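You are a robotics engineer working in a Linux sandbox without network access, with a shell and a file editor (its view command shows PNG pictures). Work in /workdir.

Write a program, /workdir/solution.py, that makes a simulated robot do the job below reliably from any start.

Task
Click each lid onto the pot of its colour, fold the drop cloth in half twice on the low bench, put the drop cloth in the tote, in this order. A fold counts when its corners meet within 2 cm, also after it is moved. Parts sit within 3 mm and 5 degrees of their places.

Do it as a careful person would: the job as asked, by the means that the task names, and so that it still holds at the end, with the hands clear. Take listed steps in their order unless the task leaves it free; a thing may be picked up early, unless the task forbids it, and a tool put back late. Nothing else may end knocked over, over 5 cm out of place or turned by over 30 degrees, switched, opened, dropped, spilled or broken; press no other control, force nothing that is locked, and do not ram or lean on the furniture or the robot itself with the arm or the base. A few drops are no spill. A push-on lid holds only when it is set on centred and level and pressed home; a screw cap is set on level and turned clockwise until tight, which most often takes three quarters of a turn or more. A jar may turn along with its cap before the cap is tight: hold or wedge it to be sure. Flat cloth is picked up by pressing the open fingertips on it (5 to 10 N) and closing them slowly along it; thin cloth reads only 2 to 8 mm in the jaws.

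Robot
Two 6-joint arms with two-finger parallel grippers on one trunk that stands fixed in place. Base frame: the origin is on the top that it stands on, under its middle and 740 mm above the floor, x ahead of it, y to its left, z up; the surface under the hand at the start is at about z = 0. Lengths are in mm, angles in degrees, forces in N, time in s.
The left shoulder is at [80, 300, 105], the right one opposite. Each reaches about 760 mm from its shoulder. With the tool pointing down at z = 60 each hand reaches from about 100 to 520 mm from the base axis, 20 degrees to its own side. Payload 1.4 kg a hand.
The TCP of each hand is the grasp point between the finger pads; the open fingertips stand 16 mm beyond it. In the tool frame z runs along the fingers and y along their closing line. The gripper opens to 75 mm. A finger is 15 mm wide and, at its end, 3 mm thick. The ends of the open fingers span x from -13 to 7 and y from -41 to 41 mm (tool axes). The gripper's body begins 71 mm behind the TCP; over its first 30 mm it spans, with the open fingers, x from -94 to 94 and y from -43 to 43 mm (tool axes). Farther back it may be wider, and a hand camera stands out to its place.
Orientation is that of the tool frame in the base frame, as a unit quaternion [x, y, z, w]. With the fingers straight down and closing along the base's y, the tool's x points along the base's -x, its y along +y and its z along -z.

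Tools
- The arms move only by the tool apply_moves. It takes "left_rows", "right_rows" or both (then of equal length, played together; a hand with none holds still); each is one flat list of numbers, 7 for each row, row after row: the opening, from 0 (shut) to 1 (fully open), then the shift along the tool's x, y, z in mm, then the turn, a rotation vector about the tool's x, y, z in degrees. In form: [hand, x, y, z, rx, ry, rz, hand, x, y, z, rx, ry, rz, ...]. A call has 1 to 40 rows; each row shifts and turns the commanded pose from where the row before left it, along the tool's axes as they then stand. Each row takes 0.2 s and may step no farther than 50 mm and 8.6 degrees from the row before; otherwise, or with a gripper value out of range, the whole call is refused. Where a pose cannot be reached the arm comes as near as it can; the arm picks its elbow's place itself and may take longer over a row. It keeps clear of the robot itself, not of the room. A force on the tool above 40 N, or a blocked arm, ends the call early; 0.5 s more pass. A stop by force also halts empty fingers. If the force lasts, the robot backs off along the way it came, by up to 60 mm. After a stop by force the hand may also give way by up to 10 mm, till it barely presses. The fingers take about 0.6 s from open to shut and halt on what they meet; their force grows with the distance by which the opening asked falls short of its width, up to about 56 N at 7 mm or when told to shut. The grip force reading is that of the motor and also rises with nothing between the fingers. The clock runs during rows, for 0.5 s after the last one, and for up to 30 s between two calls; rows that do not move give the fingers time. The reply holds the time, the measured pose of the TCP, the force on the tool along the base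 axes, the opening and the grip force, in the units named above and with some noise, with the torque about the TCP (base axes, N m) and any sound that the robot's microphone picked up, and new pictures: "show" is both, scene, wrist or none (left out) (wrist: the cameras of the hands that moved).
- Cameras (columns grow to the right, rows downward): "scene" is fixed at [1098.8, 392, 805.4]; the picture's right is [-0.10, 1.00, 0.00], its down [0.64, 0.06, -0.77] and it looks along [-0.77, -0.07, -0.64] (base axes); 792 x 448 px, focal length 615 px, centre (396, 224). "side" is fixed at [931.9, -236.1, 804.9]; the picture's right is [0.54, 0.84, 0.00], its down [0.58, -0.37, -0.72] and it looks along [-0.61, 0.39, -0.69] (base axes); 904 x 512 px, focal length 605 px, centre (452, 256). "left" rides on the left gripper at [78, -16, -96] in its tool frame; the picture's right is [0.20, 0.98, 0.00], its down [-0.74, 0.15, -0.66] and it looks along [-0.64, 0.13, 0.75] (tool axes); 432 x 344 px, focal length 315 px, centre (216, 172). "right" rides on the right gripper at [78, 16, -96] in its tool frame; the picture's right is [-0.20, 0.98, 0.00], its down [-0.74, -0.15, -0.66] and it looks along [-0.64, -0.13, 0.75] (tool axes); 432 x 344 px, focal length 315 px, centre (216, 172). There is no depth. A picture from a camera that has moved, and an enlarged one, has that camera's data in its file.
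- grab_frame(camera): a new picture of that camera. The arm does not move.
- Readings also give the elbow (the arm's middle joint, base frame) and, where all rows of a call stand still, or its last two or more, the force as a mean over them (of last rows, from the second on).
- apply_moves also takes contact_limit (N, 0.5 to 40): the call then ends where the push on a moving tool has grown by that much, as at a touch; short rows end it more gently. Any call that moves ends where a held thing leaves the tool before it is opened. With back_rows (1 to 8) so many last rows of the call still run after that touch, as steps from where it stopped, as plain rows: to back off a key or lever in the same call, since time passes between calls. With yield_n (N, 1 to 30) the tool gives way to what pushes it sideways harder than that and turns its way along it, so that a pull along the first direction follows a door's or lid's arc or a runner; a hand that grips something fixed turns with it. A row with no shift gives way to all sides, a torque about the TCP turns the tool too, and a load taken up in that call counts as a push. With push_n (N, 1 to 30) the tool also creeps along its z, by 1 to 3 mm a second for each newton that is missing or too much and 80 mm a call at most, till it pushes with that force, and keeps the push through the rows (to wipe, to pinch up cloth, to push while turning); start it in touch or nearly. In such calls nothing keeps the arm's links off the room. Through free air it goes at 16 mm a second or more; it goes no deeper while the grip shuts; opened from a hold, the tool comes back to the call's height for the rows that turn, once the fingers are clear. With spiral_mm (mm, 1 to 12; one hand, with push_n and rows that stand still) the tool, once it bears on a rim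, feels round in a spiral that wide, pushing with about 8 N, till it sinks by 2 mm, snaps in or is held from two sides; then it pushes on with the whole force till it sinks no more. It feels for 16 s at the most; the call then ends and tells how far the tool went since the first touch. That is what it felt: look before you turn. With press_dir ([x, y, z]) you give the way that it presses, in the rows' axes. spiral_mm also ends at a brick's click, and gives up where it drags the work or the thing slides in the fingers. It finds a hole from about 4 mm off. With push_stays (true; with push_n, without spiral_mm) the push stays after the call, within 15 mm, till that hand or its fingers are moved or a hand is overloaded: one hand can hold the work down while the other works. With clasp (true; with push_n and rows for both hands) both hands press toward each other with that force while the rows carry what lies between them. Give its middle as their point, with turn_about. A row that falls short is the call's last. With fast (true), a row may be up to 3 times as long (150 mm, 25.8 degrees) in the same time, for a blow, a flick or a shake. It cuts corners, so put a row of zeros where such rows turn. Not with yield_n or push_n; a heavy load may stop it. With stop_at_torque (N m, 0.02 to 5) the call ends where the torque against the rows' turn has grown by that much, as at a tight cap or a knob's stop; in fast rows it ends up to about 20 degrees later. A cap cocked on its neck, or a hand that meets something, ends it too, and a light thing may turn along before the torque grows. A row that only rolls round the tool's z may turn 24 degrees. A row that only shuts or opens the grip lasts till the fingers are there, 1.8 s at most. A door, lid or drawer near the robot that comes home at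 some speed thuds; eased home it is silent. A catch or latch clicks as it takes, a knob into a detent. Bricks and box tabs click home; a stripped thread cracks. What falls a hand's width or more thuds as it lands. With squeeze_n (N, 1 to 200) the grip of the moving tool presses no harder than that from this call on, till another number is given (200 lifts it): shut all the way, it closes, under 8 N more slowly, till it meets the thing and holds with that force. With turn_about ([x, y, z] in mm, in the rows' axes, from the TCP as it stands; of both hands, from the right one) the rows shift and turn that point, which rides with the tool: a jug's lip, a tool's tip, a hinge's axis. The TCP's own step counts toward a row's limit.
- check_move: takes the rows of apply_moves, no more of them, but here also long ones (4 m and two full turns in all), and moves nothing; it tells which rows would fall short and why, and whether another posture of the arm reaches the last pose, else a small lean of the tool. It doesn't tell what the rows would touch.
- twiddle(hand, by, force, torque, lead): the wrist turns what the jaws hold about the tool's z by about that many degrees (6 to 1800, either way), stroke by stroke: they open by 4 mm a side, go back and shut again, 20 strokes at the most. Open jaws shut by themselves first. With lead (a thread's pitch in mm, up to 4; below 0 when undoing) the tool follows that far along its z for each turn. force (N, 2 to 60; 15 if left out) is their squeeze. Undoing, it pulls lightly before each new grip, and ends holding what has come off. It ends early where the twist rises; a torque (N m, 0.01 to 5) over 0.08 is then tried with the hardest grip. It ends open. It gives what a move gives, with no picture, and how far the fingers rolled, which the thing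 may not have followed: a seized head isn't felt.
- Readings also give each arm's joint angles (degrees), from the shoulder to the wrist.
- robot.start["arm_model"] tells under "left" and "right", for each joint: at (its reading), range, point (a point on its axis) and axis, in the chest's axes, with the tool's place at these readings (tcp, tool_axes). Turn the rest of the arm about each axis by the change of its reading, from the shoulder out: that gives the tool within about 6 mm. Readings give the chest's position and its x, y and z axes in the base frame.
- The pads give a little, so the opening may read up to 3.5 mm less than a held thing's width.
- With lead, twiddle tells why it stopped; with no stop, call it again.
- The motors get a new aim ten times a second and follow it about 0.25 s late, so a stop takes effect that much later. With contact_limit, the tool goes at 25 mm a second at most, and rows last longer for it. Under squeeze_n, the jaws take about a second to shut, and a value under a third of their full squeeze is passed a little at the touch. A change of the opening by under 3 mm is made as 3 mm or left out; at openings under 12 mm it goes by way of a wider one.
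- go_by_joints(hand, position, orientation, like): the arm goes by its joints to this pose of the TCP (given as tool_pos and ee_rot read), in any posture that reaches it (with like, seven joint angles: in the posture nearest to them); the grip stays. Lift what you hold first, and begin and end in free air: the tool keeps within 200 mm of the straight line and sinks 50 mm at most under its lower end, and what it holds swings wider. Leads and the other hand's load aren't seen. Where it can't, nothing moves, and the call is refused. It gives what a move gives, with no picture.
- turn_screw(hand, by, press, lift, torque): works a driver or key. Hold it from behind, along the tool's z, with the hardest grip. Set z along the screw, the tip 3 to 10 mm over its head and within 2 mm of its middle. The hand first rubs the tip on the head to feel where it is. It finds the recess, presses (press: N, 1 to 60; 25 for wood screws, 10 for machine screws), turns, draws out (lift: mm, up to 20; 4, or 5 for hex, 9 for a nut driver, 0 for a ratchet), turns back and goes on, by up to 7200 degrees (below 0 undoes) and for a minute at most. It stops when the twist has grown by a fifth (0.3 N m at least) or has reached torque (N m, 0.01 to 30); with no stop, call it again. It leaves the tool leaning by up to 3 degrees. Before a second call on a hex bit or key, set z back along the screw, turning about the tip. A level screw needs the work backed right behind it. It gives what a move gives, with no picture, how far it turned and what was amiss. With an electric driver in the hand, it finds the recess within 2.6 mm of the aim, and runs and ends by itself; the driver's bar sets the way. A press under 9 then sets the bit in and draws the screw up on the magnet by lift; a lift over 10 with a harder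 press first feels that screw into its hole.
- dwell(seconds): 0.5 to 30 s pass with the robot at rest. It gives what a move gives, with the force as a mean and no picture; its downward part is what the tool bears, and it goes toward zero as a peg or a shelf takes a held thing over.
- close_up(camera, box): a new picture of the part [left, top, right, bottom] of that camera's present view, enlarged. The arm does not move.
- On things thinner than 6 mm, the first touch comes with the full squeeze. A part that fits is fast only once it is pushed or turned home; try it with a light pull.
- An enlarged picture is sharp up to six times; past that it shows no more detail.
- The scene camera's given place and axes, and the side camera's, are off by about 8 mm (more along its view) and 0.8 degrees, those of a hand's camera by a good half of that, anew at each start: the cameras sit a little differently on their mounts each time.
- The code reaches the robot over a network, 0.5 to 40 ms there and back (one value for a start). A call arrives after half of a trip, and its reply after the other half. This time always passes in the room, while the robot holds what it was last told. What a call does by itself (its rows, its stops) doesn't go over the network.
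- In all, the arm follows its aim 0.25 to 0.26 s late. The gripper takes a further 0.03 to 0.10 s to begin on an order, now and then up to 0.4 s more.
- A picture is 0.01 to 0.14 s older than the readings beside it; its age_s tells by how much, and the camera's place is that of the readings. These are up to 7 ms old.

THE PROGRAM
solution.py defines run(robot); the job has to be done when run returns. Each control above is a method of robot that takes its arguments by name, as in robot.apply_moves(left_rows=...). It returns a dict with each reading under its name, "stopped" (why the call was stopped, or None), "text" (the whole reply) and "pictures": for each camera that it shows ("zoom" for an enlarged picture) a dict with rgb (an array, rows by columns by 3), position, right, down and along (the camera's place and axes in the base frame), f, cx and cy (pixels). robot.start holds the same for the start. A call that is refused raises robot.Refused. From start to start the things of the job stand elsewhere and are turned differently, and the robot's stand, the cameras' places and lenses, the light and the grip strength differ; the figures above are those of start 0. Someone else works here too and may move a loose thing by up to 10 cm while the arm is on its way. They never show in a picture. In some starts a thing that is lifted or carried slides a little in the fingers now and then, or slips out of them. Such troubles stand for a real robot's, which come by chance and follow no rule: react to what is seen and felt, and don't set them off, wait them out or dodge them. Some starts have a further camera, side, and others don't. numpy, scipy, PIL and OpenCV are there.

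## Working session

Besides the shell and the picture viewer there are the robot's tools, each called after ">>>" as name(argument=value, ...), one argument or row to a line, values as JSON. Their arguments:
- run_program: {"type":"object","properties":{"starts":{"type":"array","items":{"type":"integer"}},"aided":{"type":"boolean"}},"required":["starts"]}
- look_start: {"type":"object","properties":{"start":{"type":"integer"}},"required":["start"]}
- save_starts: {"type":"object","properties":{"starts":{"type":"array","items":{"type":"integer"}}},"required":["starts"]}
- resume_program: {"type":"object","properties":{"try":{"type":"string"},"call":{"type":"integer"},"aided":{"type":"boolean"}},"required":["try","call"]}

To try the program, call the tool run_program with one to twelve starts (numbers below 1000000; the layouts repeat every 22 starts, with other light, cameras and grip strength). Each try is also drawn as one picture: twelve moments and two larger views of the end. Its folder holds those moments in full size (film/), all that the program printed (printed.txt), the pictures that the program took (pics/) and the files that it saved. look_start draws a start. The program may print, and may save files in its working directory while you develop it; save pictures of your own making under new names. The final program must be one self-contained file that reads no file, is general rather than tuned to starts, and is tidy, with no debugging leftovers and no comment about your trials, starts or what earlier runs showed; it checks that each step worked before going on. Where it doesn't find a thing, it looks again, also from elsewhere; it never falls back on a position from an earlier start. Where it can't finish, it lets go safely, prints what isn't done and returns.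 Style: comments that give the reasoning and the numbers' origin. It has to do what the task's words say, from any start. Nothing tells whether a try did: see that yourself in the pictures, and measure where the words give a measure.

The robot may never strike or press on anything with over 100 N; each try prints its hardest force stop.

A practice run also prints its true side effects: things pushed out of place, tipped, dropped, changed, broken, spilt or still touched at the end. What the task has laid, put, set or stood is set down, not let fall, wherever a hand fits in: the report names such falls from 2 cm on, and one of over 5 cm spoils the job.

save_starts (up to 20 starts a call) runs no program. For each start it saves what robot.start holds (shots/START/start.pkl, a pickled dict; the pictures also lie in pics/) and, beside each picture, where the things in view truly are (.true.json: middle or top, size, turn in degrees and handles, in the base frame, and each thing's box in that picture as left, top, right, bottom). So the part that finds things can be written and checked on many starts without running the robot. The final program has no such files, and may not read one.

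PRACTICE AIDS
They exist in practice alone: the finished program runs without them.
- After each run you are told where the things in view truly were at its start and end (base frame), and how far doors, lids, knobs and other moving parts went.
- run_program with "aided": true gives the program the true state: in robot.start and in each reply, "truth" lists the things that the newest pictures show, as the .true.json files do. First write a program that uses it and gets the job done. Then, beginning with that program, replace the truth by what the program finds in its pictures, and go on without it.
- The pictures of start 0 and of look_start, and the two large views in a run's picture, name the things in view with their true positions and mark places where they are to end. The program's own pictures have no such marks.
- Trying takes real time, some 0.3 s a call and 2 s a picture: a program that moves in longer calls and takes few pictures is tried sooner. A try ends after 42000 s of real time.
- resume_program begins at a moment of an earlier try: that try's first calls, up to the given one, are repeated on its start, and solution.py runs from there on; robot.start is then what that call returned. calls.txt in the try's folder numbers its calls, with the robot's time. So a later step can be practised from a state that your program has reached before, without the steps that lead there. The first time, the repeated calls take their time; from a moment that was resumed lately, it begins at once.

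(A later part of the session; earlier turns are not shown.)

```bash
cd /workdir; cat dev/lw.py | cut -c1-220; cat stat.sh mk.sh; ls exp | head -40; sed -n 250,373p src/g_chart.py | cut -c1-150 | grep -n "def stitches" -A22; grep -n "lower\b" runs/121_start101/notes.txt | grep None | cut -c1-120 | head -20
```

```text
from kept import *
import re
ims=[]
for a in sys.argv[1:]:
    st,cs=a.split(':');run='121_start'+st;L=open('/workdir/runs/%s/notes.txt'%run).read().split('\n')
    want={}
    for c in map(int,cs.split(',')):
        for l in L:
            m=re.match(r'(\d+): lower (\w+) \[(.*?)\] (.*)',l)
            if m and c-1<=int(m[1])<=c:
                h=re.search(r'hems \[(.*?)\]',m[4]);h=np.array(h[1].split(),float) if h else None
                if h is None or h.min()<1.3: want[int(m[1])]=(m[2][0],np.array(m[3].split(),float),h)
    f=open('/workdir/runs/%s/kept.pkl'%run,'rb')
    while want:
        try: d=pickle.load(f)
        except EOFError: break
        if d['call'] in want and d['hand']:
            n,p,h=want.pop(d['call']);s=lib.Shot.__new__(lib.Shot);s.__dict__.update(d);im=s.rgb.copy()
            t=s.corners[lib.norm(s.corners-p+[0,0,1]*s.corners*3).argmin()];u=s.pixel(t).astype(int);cv2.circle(im,tuple(map(int,u)),2,(255,0,0),-1)
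            x,y=np.clip(u-100,0,[232,144]);ims.append(label(im[y:y+200,x:x+200].copy(),'%s:%d%s %s'%(st,d['call'],n,h)))
sheet(ims,8,'/workdir/view/a.png')
# dev build that goes on folding anew, and stops hard after so many real minutes
cd /workdir; (cat exp/lab_two.py; sed 's/^def run(robot)/def run0(robot)/' src/z_run.py; cat <<F
LIMIT=${1:-90}*60;LIDS=${2:-1};T0=time.monotonic()
class Over(BaseException): pass
_take2=Mover.take
def take2(s,r):
    _take2(s,r)
    if time.monotonic()-T0>LIMIT: raise Over
Mover.take=take2
def main(robot):
    m=Stower(robot)
    try:
        m.survey()
        if LIDS: print(m.fit_lids())
        save(m,'lids')
        note('RESULT',put_cloth_away(m))
    except Over: print('limit')
F
) | sh mk.sh
cd /workdir; cat exp/util.py - > exp/_x.py; python3 build.py exp/_x.py
_x.py
c0.py
c1.py
cross.py
e1.py
e2.py
e3.py
e4.py
f1.py
f2.py
f3.py
i1_full.py
lab_crease.py
lab_cross.py
lab_drag.py
lab_draw.py
lab_flip.py
lab_iron.py
lab_nip.py
lab_pinch.py
lab_stow.py
lab_sweep.py
lab_turn.py
lab_twist.py
lab_two.py
lab_way.py
m_draw.py
m_match.py
m_skim.py
m_twist.py
n1.py
n2.py
sol020.py
util.py
86:    def stitches(self, corner, side):
87-        """How much darker than its two sides the best wavy line just inside an edge is."""
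88-        ahead, out = corner.edge(side)
89-        points = (corner.place + (0.7 * corner.blunt + np.arange(13, 47, 1.5))[:, None, None] * ahead
90-                  - (HEM + np.arange(-5, 6.1, 0.5))[:, None] * out)
91-        apart = max(2.0, 2.2 * self.shot.mm_per_pixel(corner.place)) * out
92-        middle, *sides = (self.at(self.light, points + k * apart) for k in (0, -1, 1))
93-        seen = self.at(self.seen, points).min(1) > 0.9
94-        # Clipped, so that a short, dark crease does not pass for a line.
95-        sums = np.zeros(points.shape[1])
96-        for darkness in np.clip(np.minimum(*sides) - middle, -0.02, 0.03)[seen]:
97-            sums = darkness + maximum_filter1d(sums, 3)
98-        return sums.max() / max(seen.sum(), 12)
99-
100-    def disc(self, radius):
101-        return cv2.getStructuringElement(cv2.MORPH_ELLIPSE, (2 * round(radius / self.step) + 1,) * 2)
102-
103-    def silhouette(self):
104-        """Where crumpled cloth hides the wood, and where that can be told. Its shaded sides
105-        are not pale, but sharp edges enclose them. The wood's grain runs along y."""
106-        smooth = cv2.GaussianBlur(self.pale, (0, 0), 1.5 / self.step)
107-        slope_x, slope_y = np.gradient(smooth, self.step)
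108-        slope = np.hypot(0.5 * slope_x, slope_y)
260:361: lower left [357.8 447.5   1. ] None
265:364: lower left [365.8 441.8   1. ] None
270:367: lower left [365.7 443.    1. ] None
288:376: lower left [375.4 474.4   1. ] None
293:379: lower left [369.2 452.2   1. ] None
298:382: lower left [368.6 453.7   1. ] None
396:466: lower left [347.9 458.1   1. ] None
401:469: lower left [357.  446.9   1. ] None
406:472: lower left [356.5 447.8   1. ] None
429:484: lower left [353.5 459.5   1. ] None
434:487: lower left [355.5 459.    1. ] None
475:529: lower left [341.9 413.    1. ] None
480:532: lower left [342.6 409.7   1. ] None
485:535: lower left [342.4 412.    1. ] None
503:544: lower left [354.1 452.6   1. ] None
508:547: lower left [357.8 447.6   1. ] None
513:550: lower left [357.3 452.6   1. ] None
604:633: lower left [362.7 450.2   1. ] None
609:636: lower left [365.6 445.8   1. ] None
655:682: lower left [320.  423.4   1. ] None
```

```bash
cd /workdir/dev; cat > sh101.py <<'E'
from kept import *
import re
L=open('/workdir/runs/121_start101/notes.txt').read().split('\n');want={}
for l in L:
    m=re.match(r'(\d+): stack ([-\d.]+) Corner\(\[(.*?)\] in (-?\d+).*expected \[(.*?)\]',l)
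    if m and int(m[1]) in (364,367,382,472,535,550,636): want[int(m[1])]=(np.array(m[5].split(),float),int(m[4]),m[2])
ims=[];D=[]
for s in shots('121_start101'):
    if s.call in want and s.hand:
        p,inw,fit=want.pop(s.call);c=lib.Chart(s,lib.at_height(p,0),115,lambda q:np.full(q.shape[:-1],99.),0.9);D.append((s,p,inw))
        g=lambda a:cv2.cvtColor(cv2.resize((np.clip(a,0,1)*255).astype(np.uint8),(256,256)),cv2.COLOR_GRAY2RGB)
        ims+=[label(cv2.resize(s.rgb,(256,256)).copy(),'%d %s'%(s.call,fit)),g((c.pale+.2)/.6*c.seen),g((c.light-3.5)/2*c.seen)]
sheet(ims,6,'/workdir/view/a.png')
E
python3 sh101.py
```

```text
(no output)
```

View /workdir/view/a.png

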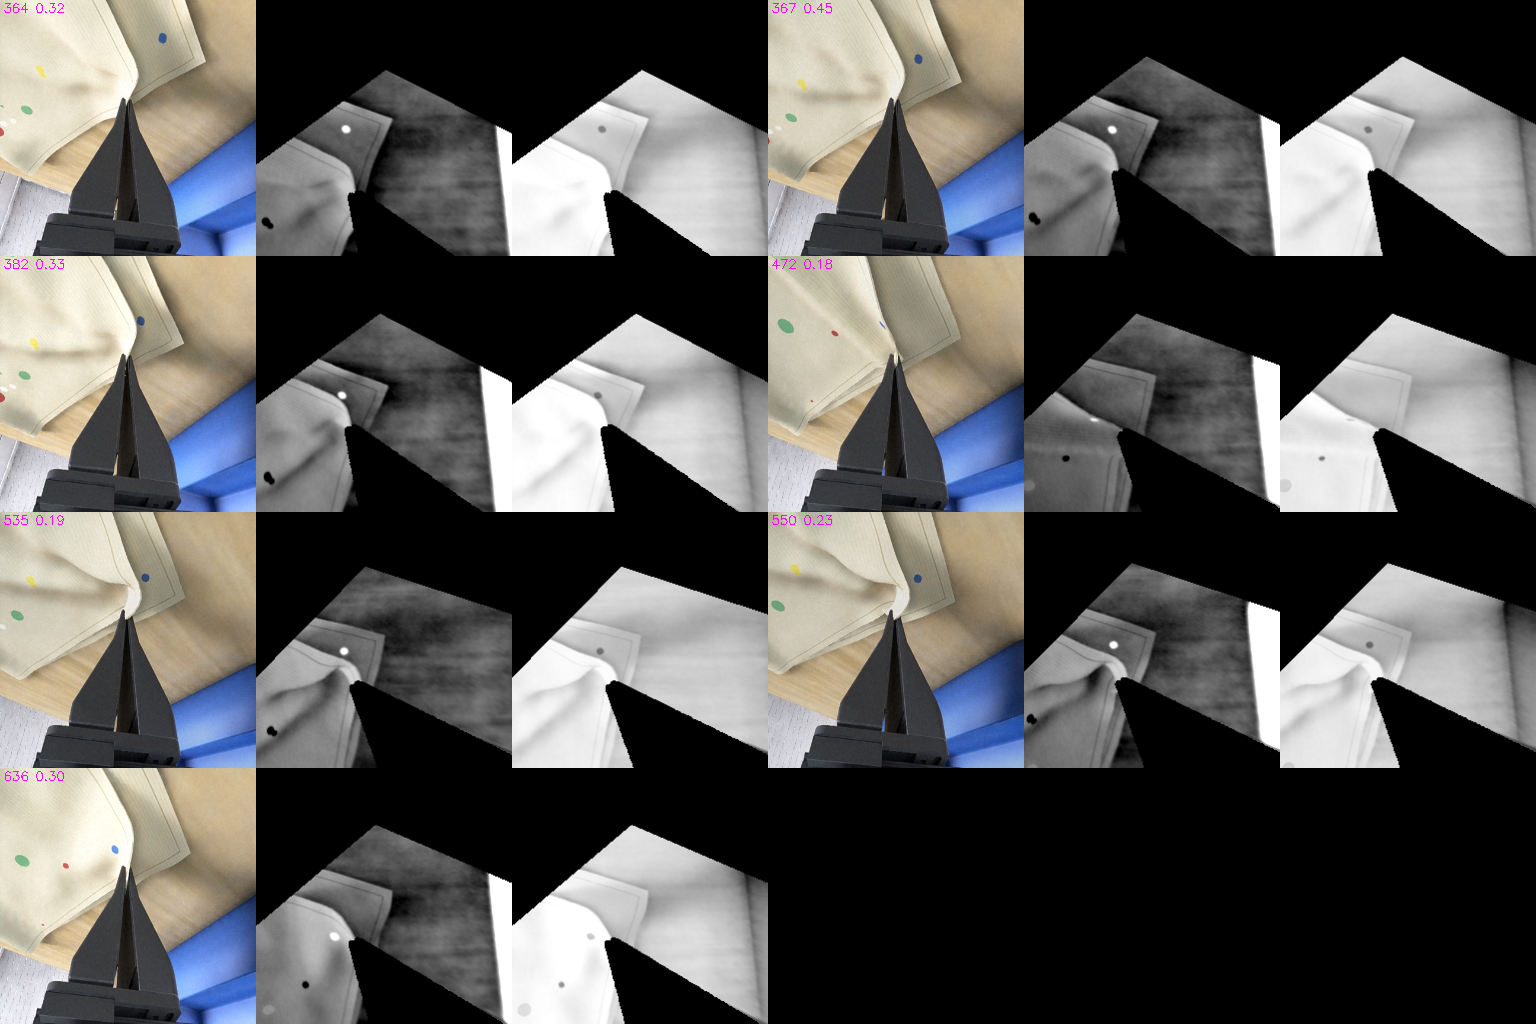

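```bash
cd /workdir; cat > /tmp/ed1.py <<'E'
from sub import *
between('g_chart.py','    def stack(self, expected, reach):','    def missing(self, corner):','''    def best_corner(self, expected, reach):
        """The right angle about there that fits the outline best, and how well it does."""
        places = square_round(expected.place, reach, max(1.5, reach / 35), 1.0)
        headings = expected.inward + np.arange(-21, 22, 3) * DEG
        fits = self.corner_fits(places, headings, np.arange(7, 56, 4))
        way, k = np.nonzero(fits > fits.max() - 0.06)
        close = norm(places[k] - places[fits.max(0).argmax()]) < 12
        corner = Corner(places[k[close]].mean(0), headings[way[close]].mean())
        corner.hems = np.array([self.stitches(corner, side) for side in (-1, 1)])
        return corner, fits.max()

    def stack(self, expected, reach):
        """The outline's corner where several layers lie on each other, or None."""
        corner, fit = self.best_corner(expected, reach)
        # Under sunlit cloth, wood and cloth are both less pale. Stitch lines have to bear that out.
        for shade in (0.06, 0.12) if fit < 0.65 else ():
            cloth, self.cloth = self.cloth, self.paler_than(-shade)
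            shaded, shaded_fit = self.best_corner(expected, reach)
            if shaded.hemmed and shaded_fit > max(fit + 0.05, 0.5):
                corner, fit = shaded, shaded_fit
            else:
                self.cloth = cloth
        corner.top, corner.tips, corner.under = expected.top, expected.tips, expected.under
        corner.tuck, corner.height = expected.tuck, expected.height
        note('stack', fit, corner, 'expected', expected.place)
        # A ragged outline will do, if the stitch lines bear it out.
        return corner if fit > (0.33 if corner.hems.min() > 0.0045 else 0.5) else None

''')
sub('g_chart.py','''        self.cloth = np.clip((self.pale - 0.05) / 0.12, 0, 1) * self.seen
        self.bare = self.seen  # where an outline on the bench can be told
''','''        self.bare = self.seen  # where an outline on the bench can be told
        self.cloth = self.paler_than(0)

    def paler_than(self, wood):
        return np.clip((self.pale - wood - 0.05) / 0.12, 0, 1) * self.bare
''')
E
PYTHONPATH=. python3 /tmp/ed1.py; grep -n "def missing" -B3 -A3 src/g_chart.py | cut -c1-120; sh stat.sh 90 1 >/dev/null; cp /tmp/solution_plain.py solution.py; cd dev; cat > lw2.py <<'E'
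import os;os.environ['QUIET']='1'
from kept import *
import re
for st in sys.argv[1:]:
    run='121_start'+st;L=open('/workdir/runs/%s/notes.txt'%run).read().split('\n');want={};prev=None;grp=[]
    for l in L:
        m=re.match(r'(\d+): stack ([-\d.]+) Corner\(\[(.*?)\] in (-?\d+).*hems \[(.*?)\]\) expected \[(.*?)\]',l)
        if m: prev=m
        if ': lower ' in l: grp.append(prev)
        if ': tucks' in l:
            t=[float(x) for x in re.findall(r'\((\d+)',l)]
            if len(t)<2 or max(t)>=18:
                for m in grp[-2:]:
                    if float(m[2])<.8 or min(map(float,m[5].split()))<1.3: want[int(m[1])]=(np.array(m[6].split(),float),int(m[4]),m[2],m[5],t)
            grp=[]
    f=open('/workdir/runs/%s/kept.pkl'%run,'rb')
    while want:
        try: d=pickle.load(f)
        except EOFError: break
        if d['call'] in want and d['hand']:
            p,inw,fit,h,t=want.pop(d['call']);s=lib.Shot.__new__(lib.Shot);s.__dict__.update(d);s.size=np.array(s.rgb.shape[1::-1]);s.hidden=np.unpackbits(d['hidden'])[:s.size.prod()].reshape(s.rgb.shape[:2])
            c=lib.Chart(s,lib.at_height(p,0),100,lambda q:np.full(q.shape[:-1],99.),0.9);c.pale=np.where(c.pale>.6,0,c.pale);k=c.stack(lib.Corner(p,inw*lib.DEG),24)
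            r=''
            if k:
                tr=(s.corners-k.place)@lib.turn(2,k.inward);tr=tr[lib.norm(tr*[1,1,4]).argmin()];r='hems %s tuck %.0f true %s'%(k.hems*100,1.5*c.missing(k)-6.5,tr)
            print(st,d['call'],fit,h,t,'->',r,flush=True)
E
(timeout 50 python3 lw2.py 101 107 88 > /tmp/a.txt & timeout 50 python3 lw2.py 91 99 90 92 > /tmp/b.txt; wait); cat /tmp/a.txt /tmp/b.txt
```

```text
202-        # A ragged outline will do, if the stitch lines bear it out.
203-        return corner if fit > (0.33 if corner.hems.min() > 0.0045 else 0.5) else None
204-
205:    def missing(self, corner):
206-        """How much of a lone corner's tip is bent away."""
207-        return self.at(self.bare - self.cloth, corner.place + np.outer(np.arange(0.5, 26), along(corner.inward))).su
208-
stack 0.6113129613635582 <lib.Corner object at 0x7fa8a039bcd0> expected [365.7 443.    1. ]
101 367 0.45 3.  0.4 [2.0] -> hems [2.9 3. ] tuck -5 true [ 4.2 -1.8  6. ]
stack 0.6380022707602868 <lib.Corner object at 0x7fa8a039be30> expected [368.6 453.7   1. ]
101 382 0.33 2.  0.1 [2.0] -> hems [2.4 3. ] tuck -4 true [ 5.7 -1.1  7. ]
stack 0.7751630224765829 <lib.Corner object at 0x7fa8a039bd80> expected [356.5 447.8   1. ]
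101 472 0.18  0.2 -0.2 [2.0] -> hems [3. 3.] tuck -3 true [4.3 3.3 0. ]
stack 0.771606283825265 <lib.Corner object at 0x7fa8a039bcd0> expected [342.4 412.    1. ]
101 535 0.19 3.  2.8 [2.0] -> hems [2.5 2.6] tuck 11 true [-27.8 -10.1   0. ]
stack 0.7965850886256776 <lib.Corner object at 0x7fa8a039be30> expected [357.3 452.6   1. ]
101 550 0.23 3. 2. [2.0] -> hems [2.6 2.2] tuck 12 true [-30.8  -8.6   0. ]
stack 0.5871528162029251 <lib.Corner object at 0x7fa8a77d4470> expected [351.6 357.4   1. ]
107 579 0.70 0.9 1.7 [2.0] -> hems [0.8 1.7] tuck 1 true [ 11.2 -14.3   0. ]
stack 0.36385654723634736 <lib.Corner object at 0x7fa8a77d5700> expected [383.4 343.2   1. ]
107 594 0.41  1.7 -0.4 [2.0] -> 
stack 0.5782744902590518 <lib.Corner object at 0x7fa8a77d5700> expected [363.  358.7   1. ]
107 728 0.53 0.6 2.5 [2.0] -> hems [0.4 2.5] tuck 8 true [ 27.9 -14.4   0. ]
stack 0.6360019320869733 <lib.Corner object at 0x7fa8a039be30> expected [371.8 324.9   1. ]
107 743 0.56 0.8 2.8 [2.0] -> hems [0.9 2.5] tuck 7 true [ 28.  -15.1   0. ]
stack 0.5524725904045877 <lib.Corner object at 0x7fa8a77d4470> expected [365.3 348.9   1. ]
107 885 0.45 0.4 2.8 [2.0] -> hems [0.3 2.7] tuck 10 true [ 32.8 -16.2   0. ]
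stack 0.48563931678954797 <lib.Corner object at 0x7fa8a77d5700> expected [369.9 338.7   1. ]
107 900 0.43 0.3 2.  [2.0] -> 
stack 0.41116778810431703 <lib.Corner object at 0x7fa8a039bd80> expected [304.5 494.1   1. ]
88 761 0.58 3.  0.7 [2.0] -> 
stack 0.4612926794547604 <lib.Corner object at 0x7fa8a039bb70> expected [344.2 503.5   1. ]
88 779 0.47 -0.4  1.4 [2.0] -> hems [2.1 0.6] tuck 18 true [20.2  8.6 13. ]
stack 0.2889061132541092 <lib.Corner object at 0x7fa8a039bc20> expected [313.3 525.    1. ]
88 936 0.29 1.7 1.7 [] -> 
stack 0.39751231361362666 <lib.Corner object at 0x7fa8a039bb70> expected [299.2 175.3   1. ]
88 937 0.45 -0.5 -0.2 [] -> 
stack 0.7797755279974635 <lib.Corner object at 0x7f63de8dc050> expected [340.1 394.1   1. ]
91 232 0.50 2.8 3.  [2.0, 24.0] -> hems [2.9 3. ] tuck 5 true [ 3.6 -4.   0. ]
stack 0.69435803591738 <lib.Corner object at 0x7f63de8dc1b0> expected [347.3 408.8   1. ]
91 247 0.56 2.9 3.  [25.0, 2.0] -> hems [2.8 3. ] tuck 6 true [ 3.5 -0.7  0. ]
stack 0.6357252616010892 <lib.Corner object at 0x7f63de8dc050> expected [376.8 418.9   1. ]
91 381 0.23 0.1 0.2 [2.0] -> hems [3.  0.6] tuck 3 true [3.  8.3 0. ]
stack 0.28080666514790653 <lib.Corner object at 0x7f63de8dc1b0> expected [381.8 405.3   1. ]
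91 396 0.38 0.2 0.  [2.0] -> 
stack 0.3891489856504372 <lib.Corner object at 0x7f63de8dc050> expected [346.3 395.8   1. ]
91 591 0.39 0.  1.6 [2.0] -> 
stack 0.5770349685672378 <lib.Corner object at 0x7f63de8dc1b0> expected [375.7 380.3   1. ]
91 606 0.52 0.7 2.4 [2.0] -> hems [-0.1  2.3] tuck 7 true [ 32.6 -17.4   0. ]
stack 0.2818379655273382 <lib.Corner object at 0x7f63de8dc100> expected [376.8 368.8   1. ]
91 744 0.40 -0.1  3.  [2.0] -> 
stack 0.47313751975881146 <lib.Corner object at 0x7f63de8dc1b0> expected [374.6 392.6   1. ]
91 759 0.49 0.8 2.5 [2.0] -> hems [0.7 2.5] tuck 14 true [ 29.8 -10.8   0. ]
stack 0.7740372018293076 <lib.Corner object at 0x7f63e65d5700> expected [364.  399.6   1. ]
99 287 0.74 3.  2.9 [2.0, 23.0] -> hems [3.  2.9] tuck 21 true [11.6 -2.8  0. ]
stack 0.6951857827654409 <lib.Corner object at 0x7f63df5b3e30> expected [368.3 416.7   1. ]
99 302 0.67 3. 3. [21.0, 2.0] -> hems [3. 3.] tuck 20 true [10.9 -0.8  0. ]
stack 0.8092877176123743 <lib.Corner object at 0x7f63e65d4470> expected [422.8 405.7   1. ]
99 434 0.80 0.2 3.  [2.0] -> hems [0.1 3. ] tuck 3 true [ 30.9 -11.1   0. ]
stack 0.6182100815385692 <lib.Corner object at 0x7f63df5b3e30> expected [397.6 435.2   1. ]
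99 449 0.60 0.3 2.7 [2.0] -> hems [0.4 2.3] tuck 4 true [ 31.5 -12.3   0. ]
stack 0.511113040942223 <lib.Corner object at 0x7f63dec5c050> expected [253.4 -12.5   1. ]
90 257 0.62 -0.6  1.4 [] -> hems [-0.6  3. ] tuck 13 true [50.3 15.9  1. ]
stack 0.793656631693674 <lib.Corner object at 0x7f63e6546c50> expected [ 428.4 -315.7    1. ]
90 258 0.78  2.5 -1.3 [] -> hems [ 2.5 -1.3] tuck -1 true [ 30.  -10.1   3. ]
stack 0.8750878002002873 <lib.Corner object at 0x7f63dec5c050> expected [255.4 -13.1   1. ]
90 272 0.88 -0.4  3.  [5.0] -> hems [-0.3  3. ] tuck 1 true [18.3 17.4  0. ]
stack 0.7767208191773904 <lib.Corner object at 0x7f63df5b3e30> expected [ 397.7 -332.8    1. ]
90 273 0.76 3. 3. [5.0] -> hems [3. 3.] tuck 5 true [8.7 5.2 0. ]
stack 0.7042253521126761 <lib.Corner object at 0x7f63dec5c050> expected [261.1 -62.2   1. ]
90 360 0.69 2.8 2.7 [18.0, 2.0] -> hems [2.7 2.6] tuck 17 true [27.   2.5  0. ]
stack 0.7425239564805571 <lib.Corner object at 0x7f63dec5c100> expected [ 457.8 -364.3    1. ]
90 408 0.74 1.9 1.2 [2.0, 18.0] -> hems [2.7 1.1] tuck 4 true [24.1  8.7  0. ]
stack 0.023121069992567505 <lib.Corner object at 0x7f63df5b3e30> expected [243.7  -9.3   1. ]
90 550 0.02  0.4 -0.1 [3.0] -> 
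stack 0.7417231648364521 <lib.Corner object at 0x7f63dec5c1b0> expected [ 404.4 -320.3    1. ]
90 551 0.76 1.8 3.  [3.0] -> hems [1.9 3. ] tuck 2 true [6.8 1.4 0. ]
stack 0.6009677928699743 <lib.Corner object at 0x7f63dec5c050> expected [269.  -77.3   1. ]
90 622 0.37 3.  0.5 [2.0] -> hems [2.3 0.5] tuck 4 true [43.5 15.   0. ]
stack 0.6248599016580555 <lib.Corner object at 0x7f63dec5c1b0> expected [252.4 -46.4   1. ]
90 637 0.37 3.  0.3 [2.0] -> hems [1.9 0.7] tuck 4 true [44.4 14.5  0. ]
stack 0.25832497255578224 <lib.Corner object at 0x7f63df5b3ee0> expected [404.8 396.    1. ]
92 299 0.30 0.6 3.  [2.0] -> 
stack 0.3334412084816893 <lib.Corner object at 0x7f63df5b3ee0> expected [397.  401.1   1. ]
92 319 0.33 0.3 3.  [2.0] -> hems [0.5 3. ] tuck 23 true [ 25.9 -11.    0. ]
stack 0.7349337261694301 <lib.Corner object at 0x7f63df5b3e30> expected [373.5 415.    1. ]
92 548 0.48 3. 3. [2.0, 29.0] -> hems [3. 3.] tuck -6 true [ 4.9 -1.2  6. ]
stack 0.5885051597758635 <lib.Corner object at 0x7f63df5b3b70> expected [294.8  74.    1. ]
92 549 0.59 2.6 1.2 [2.0, 29.0] -> hems [2.6 1.2] tuck 30 true [26.6 -6.7 13. ]
stack 0.6549346136491333 <lib.Corner object at 0x7f63df5b3e30> expected [371.1 386.5   1. ]
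92 563 0.62 3. 3. [2.0, 30.0] -> hems [3. 3.] tuck -4 true [5.1 0.2 5. ]
stack 0.6048125821239325 <lib.Corner object at 0x7f63df5b3ee0> expected [299.5  43.9   1. ]
92 564 0.61 2.6 1.8 [2.0, 30.0] -> hems [2.6 1.8] tuck 29 true [25.9 -6.3 13. ]
```

```bash
cd /workdir; cat > dev/seq.py <<'E'
import glob,re
for f in sorted(glob.glob('/workdir/runs/1[012]*_start*/notes.txt')):
    out=[]
    for l in open(f):
        if ': tucks' in l:
            t=[int(x) for x in re.findall(r'\((\d+)',l)]; out.append('x' if len(t)<2 else 'T%d'%max(t) if max(t)>=18 else 'o')
        elif '# nipped' in l: out.append('[N]')
        elif '# span' in l and (not out or out[-1]!=' ~ '): out.append(' ~ ')
        elif ': pairs' in l: out.append(' PAIRS%s'%[int(x) for x in re.findall(r'\((\d+)',l)])
        elif 'TROUBLE' in l: out.append('!')
    s=''.join(out)
    if '[N]' in s and 'o' in s: print(f.split('/')[-2].replace('_start','/'),s[:200])
E
python3 dev/seq.py; ls bak; grep -n "SETBACKS =" -B1 -A2 src/*.py | cut -c1-200; grep -l "def change_ends" bak/*/i_fold.py
```

```text
121/101  ~ xx ~ xo[N]xx ~ o[N]o PAIRS[14, 11]! ~ 
121/106  ~ o[N]o PAIRS[3, 9]! ~ o[N]o PAIRS[14, 3]! ~ ! ~ 
121/107  ~ o[N]o PAIRS[4, 13]! ~ o[N]xx ~ o[N]xx ~ o[N]xx! ~ 
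121/88  ~ o[N]o PAIRS[7, 21]! ~ o[N]xx ~ ! ~ x
121/89  ~ o[N]o PAIRS[5, 6]! ~ o[N]T20T18 ~ o[N]o PAIRS[9, 22]
121/90  ~ xx ~ T18[N]T18 PAIRS[25, 25]! ~ xo[N]xx ~ ! ~ o[N]oo PAIRS[16, 8]
121/91  ~ T24T25 ~ o[N]xx ~ ! ~ o[N]xx ~ o[N]xx ~ ! ~ !
121/92  ~ ! ~ xx ~ T29T30 ~ o[N]o PAIRS[4, 8]
121/93 ! ~ ! ~ o[N]o PAIRS[5, 7]
121/95  ~ ! ~ o[N]xx ~ o[N]o PAIRS[14, 12]
121/96  ~ o[N]o PAIRS[4, 12]! ~ o[N]xo PAIRS[2, 15]
121/99  ~ ! ~ o[N]T23T21 ~ o[N]xx ~ ! ~ ! ~ ! ~ ! ~ ! ~ 
solution_plain_119.py
src_040
src_041
src_042
src_043b
src_045
src_050
src_060
src_061
src_070
src_079
src_082
src_083
src_085
src_088
src_089
src_097
src_100
src_101
src_103
src_103b
src_104
src_108
src_112
src_114
src_116
src_117
src_119
src_121
src/a_core.py-25-# The errors of numpy and OpenCV tell that a search has come up empty.
src/a_core.py:26:SETBACKS = (Trouble, ValueError, IndexError, cv2.error)
src/a_core.py-27-
src/a_core.py-28-
bak/src_061/i_fold.py
bak/src_070/i_fold.py
bak/src_079/i_fold.py
bak/src_082/i_fold.py
bak/src_083/i_fold.py
bak/src_085/i_fold.py
bak/src_088/i_fold.py
bak/src_089/i_fold.py
bak/src_097/i_fold.py
bak/src_100/i_fold.py
bak/src_101/i_fold.py
bak/src_103/i_fold.py
bak/src_103b/i_fold.py
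bak/src_104/i_fold.py
bak/src_108/i_fold.py
bak/src_112/i_fold.py
bak/src_114/i_fold.py
bak/src_116/i_fold.py
bak/src_117/i_fold.py
bak/src_119/i_fold.py
bak/src_121/i_fold.py
```

```bash
cd /workdir; cat > /tmp/ed2.py <<'E'
from sub import *
sub('h_spread.py','''        hover = place + 42 * tool[:, 2] / tool[2, 2]  # back along the fingers, the corner stays in view
        self.among(self.drapes(35), lambda: self.travel(arm, arm.for_tip(hover, tool)))
''','''        self.hover(arm, place, tool, pinch.opening)
''')
sub('h_spread.py','''    def approach(self, arm, corner, pinch, **options):
''','''    def hover(self, arm, place, tool, opening):
        """Brings the fingertips over a place: back along the fingers, where it stays in view. Beside
        a wall they come straight down from above it, since a touch on its rim would draw it along."""
        tips = place + 42 * (UP + np.outer([1, 0.5, 0], tool[:, 2] / tool[2, 2] - UP))
        rooms = self.room_for_fingers(tips, tool, opening)
        best = (np.minimum(rooms, 25) - [0, 2, 4]).argmax()
        low, high = arm.for_tip(tips[best] + np.outer([0, 45], UP), tool)
        walled = rooms[best] < 30 and norm(high - low) < 1 and arm.room_in_joints(high) > 0
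        self.among(self.drapes(35), lambda: self.travel(arm, high if walled else low))
        if walled and not self.follow({arm: joint_line(arm.q, low)}, 80):
            raise Trouble(f"the {arm.name} arm was stopped: {self.stop}")

    def approach(self, arm, corner, pinch, **options):
''')
sub('h_spread.py','''    tries: tuple = ((0, 0), (2, 4), (-1, -2), (2, 8))
''','''    tries: tuple = ((0, 0), (2, 4), (-1, -2), (2, 8), (-5, 2))
''')
sub('i_fold.py','''        corners[far] = self.take_stack(far, corners[far], pinch, spread=25)
''','''        # At the fold the layers are joined, so a level pinch of the top one farther in will do too.
        pinch = replace(pinch, tries=((0, 0), (2, 4), (-4, 18), (-1, -2), (-3, 26)))
        corners[far] = self.take_stack(far, corners[far], pinch, spread=25)
''')
between('i_fold.py','''            lower = self.double_over(frame, WIDTH, self.strain_at_edge, both_ways=True)
''','''    def match_corners(self, lower):''','''            if self.tucks > 1:
                # Each hold curls that corner further, so it is better kept in hand and laid down on top.
                self.tucks = 1
                lower = self.double_over(frame, WIDTH, self.strain_of_both_folds)
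            else:
                lower = self.double_over(frame, WIDTH, self.strain_at_edge, both_ways=True)
                if lower:
                    lower = self.double_over(frame, self.change_ends(lower), self.strain_of_both_folds)
                    self.tucks = 0 if lower else self.tucks + 1
            if lower:
                return self.match_corners(lower)
        raise Trouble("the cloth's lower edge does not lie flat")

''')
sub('i_fold.py','''class Folder(Spreader):
''','''class Folder(Spreader):
    tucks = 0  # how often in a row a corner that was held has then tucked itself under

''')
sub('d_survey.py','''    def find_tote(self, around):
        """Whether the fixed cameras show the tote about there."""''','''    def find_tote(self, around, least=0.5):
        """Whether the fixed cameras show the tote about there, at least so surely."""''')
sub('d_survey.py','''        if sure > 0.5:
            self.things = [thing for thing in self.things if thing is not self.tote]''','''        if sure > least:
            self.things = [thing for thing in self.things if thing is not self.tote]''')
sub('d_survey.py','''found and found.place)
        return sure > 0.5''','''found and found.place)
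        return sure > least''')
sub('z_run.py','''            if not any(arm.hold for arm in worker.arms):
                worker.look_for_tote()
''','''            if any(arm.hold for arm in worker.arms):
                worker.find_tote(worker.tote.place, 0.85)  # unless the held cloth hides part of it
            else:
                worker.look_for_tote()
''')
sub('z_run.py','''        except SETBACKS as trouble:''','''        except (*SETBACKS, worker.robot.Refused) as trouble:''')
E
PYTHONPATH=. python3 /tmp/ed2.py; grep -n "def fold_once" -A28 src/i_fold.py | cut -c1-130; python3 build.py; cd dev; timeout 75 env V=1 python3 -u mock.py 103_start3 > /tmp/mock1.txt 2>&1; grep -c . /tmp/mock1.txt; grep -n -i "error\|Traceback\|TROUBLE\|RESULT\|Done" /tmp/mock1.txt | cut -c1-200 | head; tail -5 /tmp/mock1.txt | cut -c1-200; cat mock.py | cut -c1-200 | tail -50
```

```text
404:    def fold_once(self):
405-        """Gives the two pairs of open corners."""
406-        if self.stowed:
407-            self.take_out()
408-        frame = self.plan_fold()
409-        for _ in range(3):
410-            self.take_short_edge()
411-            save(self, 'short')
412-            if self.tucks > 1:
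413-                # Each hold curls that corner further, so it is better kept in hand and laid down on top.
414-                self.tucks = 1
415-                lower = self.double_over(frame, WIDTH, self.strain_of_both_folds)
416-            else:
417-                lower = self.double_over(frame, WIDTH, self.strain_at_edge, both_ways=True)
418-                if lower:
419-                    lower = self.double_over(frame, self.change_ends(lower), self.strain_of_both_folds)
420-                    self.tucks = 0 if lower else self.tucks + 1
421-            if lower:
422-                return self.match_corners(lower)
423-        raise Trouble("the cloth's lower edge does not lie flat")
424-
425-    def match_corners(self, lower):
426-        """Lays the held corners on these, and checks that they meet."""
427-        far, near = self.far, self.near
428-        # A lower tip that is tucked under may or may not stay so.
429-        shifts = {arm: self.beside(lower[arm], aim) + lower[arm].under[0] / 2
430-                  for arm, aim in ((far, AIM_FAR), (near, AIM_NEAR))}
431-        lower = self.lower_onto(lower, 2, shifts, drawn=True)
432-        self.let_go(self.arms, 45)
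322
316:TROUBLE the cloth's corners do not meet 
317:Traceback (most recent call last):
322:TypeError: <lambda>() takes 2 positional arguments but 3 were given
  File "/workdir/dev/mock.py", line 59, in <module>
    t=time.time();print(run,lib.put_cloth_away(m),'clock %.0f cpu %.0f'%(m.reply['clock'],time.time()-t),flush=True)
                            ~~~~~~~~~~~~~~~~~~^^^
  File "<string>", line 12, in put_cloth_away
TypeError: <lambda>() takes 2 positional arguments but 3 were given
    def __init__(s,m):
        s.r=dict(m.reply,text='',stopped=None);s.m=m;s.span=[590,330,590,330,590,330];s.truth=None
    def pic(s,name):
        if name in s.m.wide:
            w=s.m.wide[name];p,a=w.told
        else:
            arm=getattr(s.m,name);w=s.m.mounts[arm];R=Rotation.from_quat(s.r[name+'_ee_rot']).as_matrix()
            p=s.r[name+'_tool_pos']+R@w.mount[0];a=w.mount[1]@R.T
        return dict(rgb=w.rgb,f=w.f,cx=w.centre[0],cy=w.centre[1],position=p,right=a[0],down=a[1],along=a[2])
    def apply_moves(s,show=None,**k):
        r=s.r=dict(s.r,pictures={})
        for h in('left','right'):
            if h+'_rows' in k:
                rows=np.reshape(k[h+'_rows'],(-1,7));assert np.isfinite(rows).all() and len(rows)<=40
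                p=np.array(r[h+'_tool_pos']);R=Rotation.from_quat(r[h+'_ee_rot']).as_matrix()
                for row in rows: p=p+R@row[1:4];R=R@from_rotvec(row[4:]*DEG)
                r[h+'_tool_pos']=p;r[h+'_ee_rot']=Rotation.from_matrix(R).as_quat();r[h+'_opening']=max(rows[-1,0]*75,2.6);r[h+'_force']=np.zeros(3)
                if show: r['pictures'][h]=s.pic(h)
        r['clock']+=.2*len(rows)+.5
        return r
    def grab_frame(s,camera): return dict(s.r,pictures={camera:s.pic(camera)})
    def close_up(s,camera,box): return dict(s.r,pictures={'zoom':s.pic(camera)})
    def go_by_joints(s,**k): return s.r
Arm.friction=lambda s,q:np.zeros(np.shape(q))+1e-9
lib.BACKLASH=1e-9
def good(p,way):
    c=Corner(p,way);c.hems=np.ones(2)*.03;c.straight=1;return c
def stack(s,e,reach):
    _stack(s,e,reach);c=good(e.place,e.inward);c.top,c.tips,c.under,c.height=e.top,e.tips,e.under,e.height;return c
def corners(s,near,reach,inward,spread): _corners(s,near,20,inward,0);return [good(near,inward)]
_stack,_corners=Chart.stack,Chart.corners
Chart.stack,Chart.corners=stack,corners
lib.cloth_places=lambda ch:square_round(ch[0].places.mean((0,1)),70,3,1.)
_fit=lib.fit_edge
lib.fit_edge=lambda ch,f,w:f
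def wrap_(cls,name,result):
    old=getattr(cls,name)
    def new(s,*a,**k): return result(s,old(s,*a,**k),*a)
    setattr(cls,name,new)
wrap_(Chart,'tips',lambda *a:np.zeros((2,3)));wrap_(Stower,'leaves_layer',lambda *a:False);wrap_(Stower,'cloth_on_rim',lambda *a:0)
wrap_(Stower,'stretch',lambda s,*a:s.robot.span.pop(0) if s.robot.span else 330)
Stower.find_tote=lambda s,a:True
if os.path.exists('/workdir/dev/mock_more.py'): exec(open('/workdir/dev/mock_more.py').read())
for run in sys.argv[1:]:
    m=state(run,lib.Stower,'lids');m.robot=Fake(m)
    for a in m.arms: a.aim=a.reading.copy();a.lead[:]=0;a.wound=np.zeros(6);a.push=np.zeros(3)
    lib.PATIENCE=m.reply["clock"]+2500;m.began=time.monotonic()
    t=time.time();print(run,lib.put_cloth_away(m),'clock %.0f cpu %.0f'%(m.reply['clock'],time.time()-t),flush=True)
    for a in m.arms: a.hold=Hold(a,Corner(a.tip,0),SCOOP,1);a.opening=2
    m.regroup(True)
```

```bash
cd /workdir; sed -i 's/Stower.find_tote=lambda s,a:True/Stower.find_tote=lambda s,*a:True/' dev/mock.py; cp -r src bak/src_123; python3 build.py; cp solution.py bak/solution_final_123.py; sed -i 's/^PATIENCE, REAL_PATIENCE = 12000.0, 40000.0/PATIENCE, REAL_PATIENCE = 12000.0, 7900.0/' solution.py; diff solution.py bak/solution_final_123.py; python3 -c "import solution"; grep -nE "^\s*(note|keep|see|save)\(|open\(|pickle|truth" solution.py | head; pgrep -fa "python3" | cut -c1-100 | head -5
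```

```text
342c342
< PATIENCE, REAL_PATIENCE = 12000.0, 7900.0
---
> PATIENCE, REAL_PATIENCE = 12000.0, 40000.0
```

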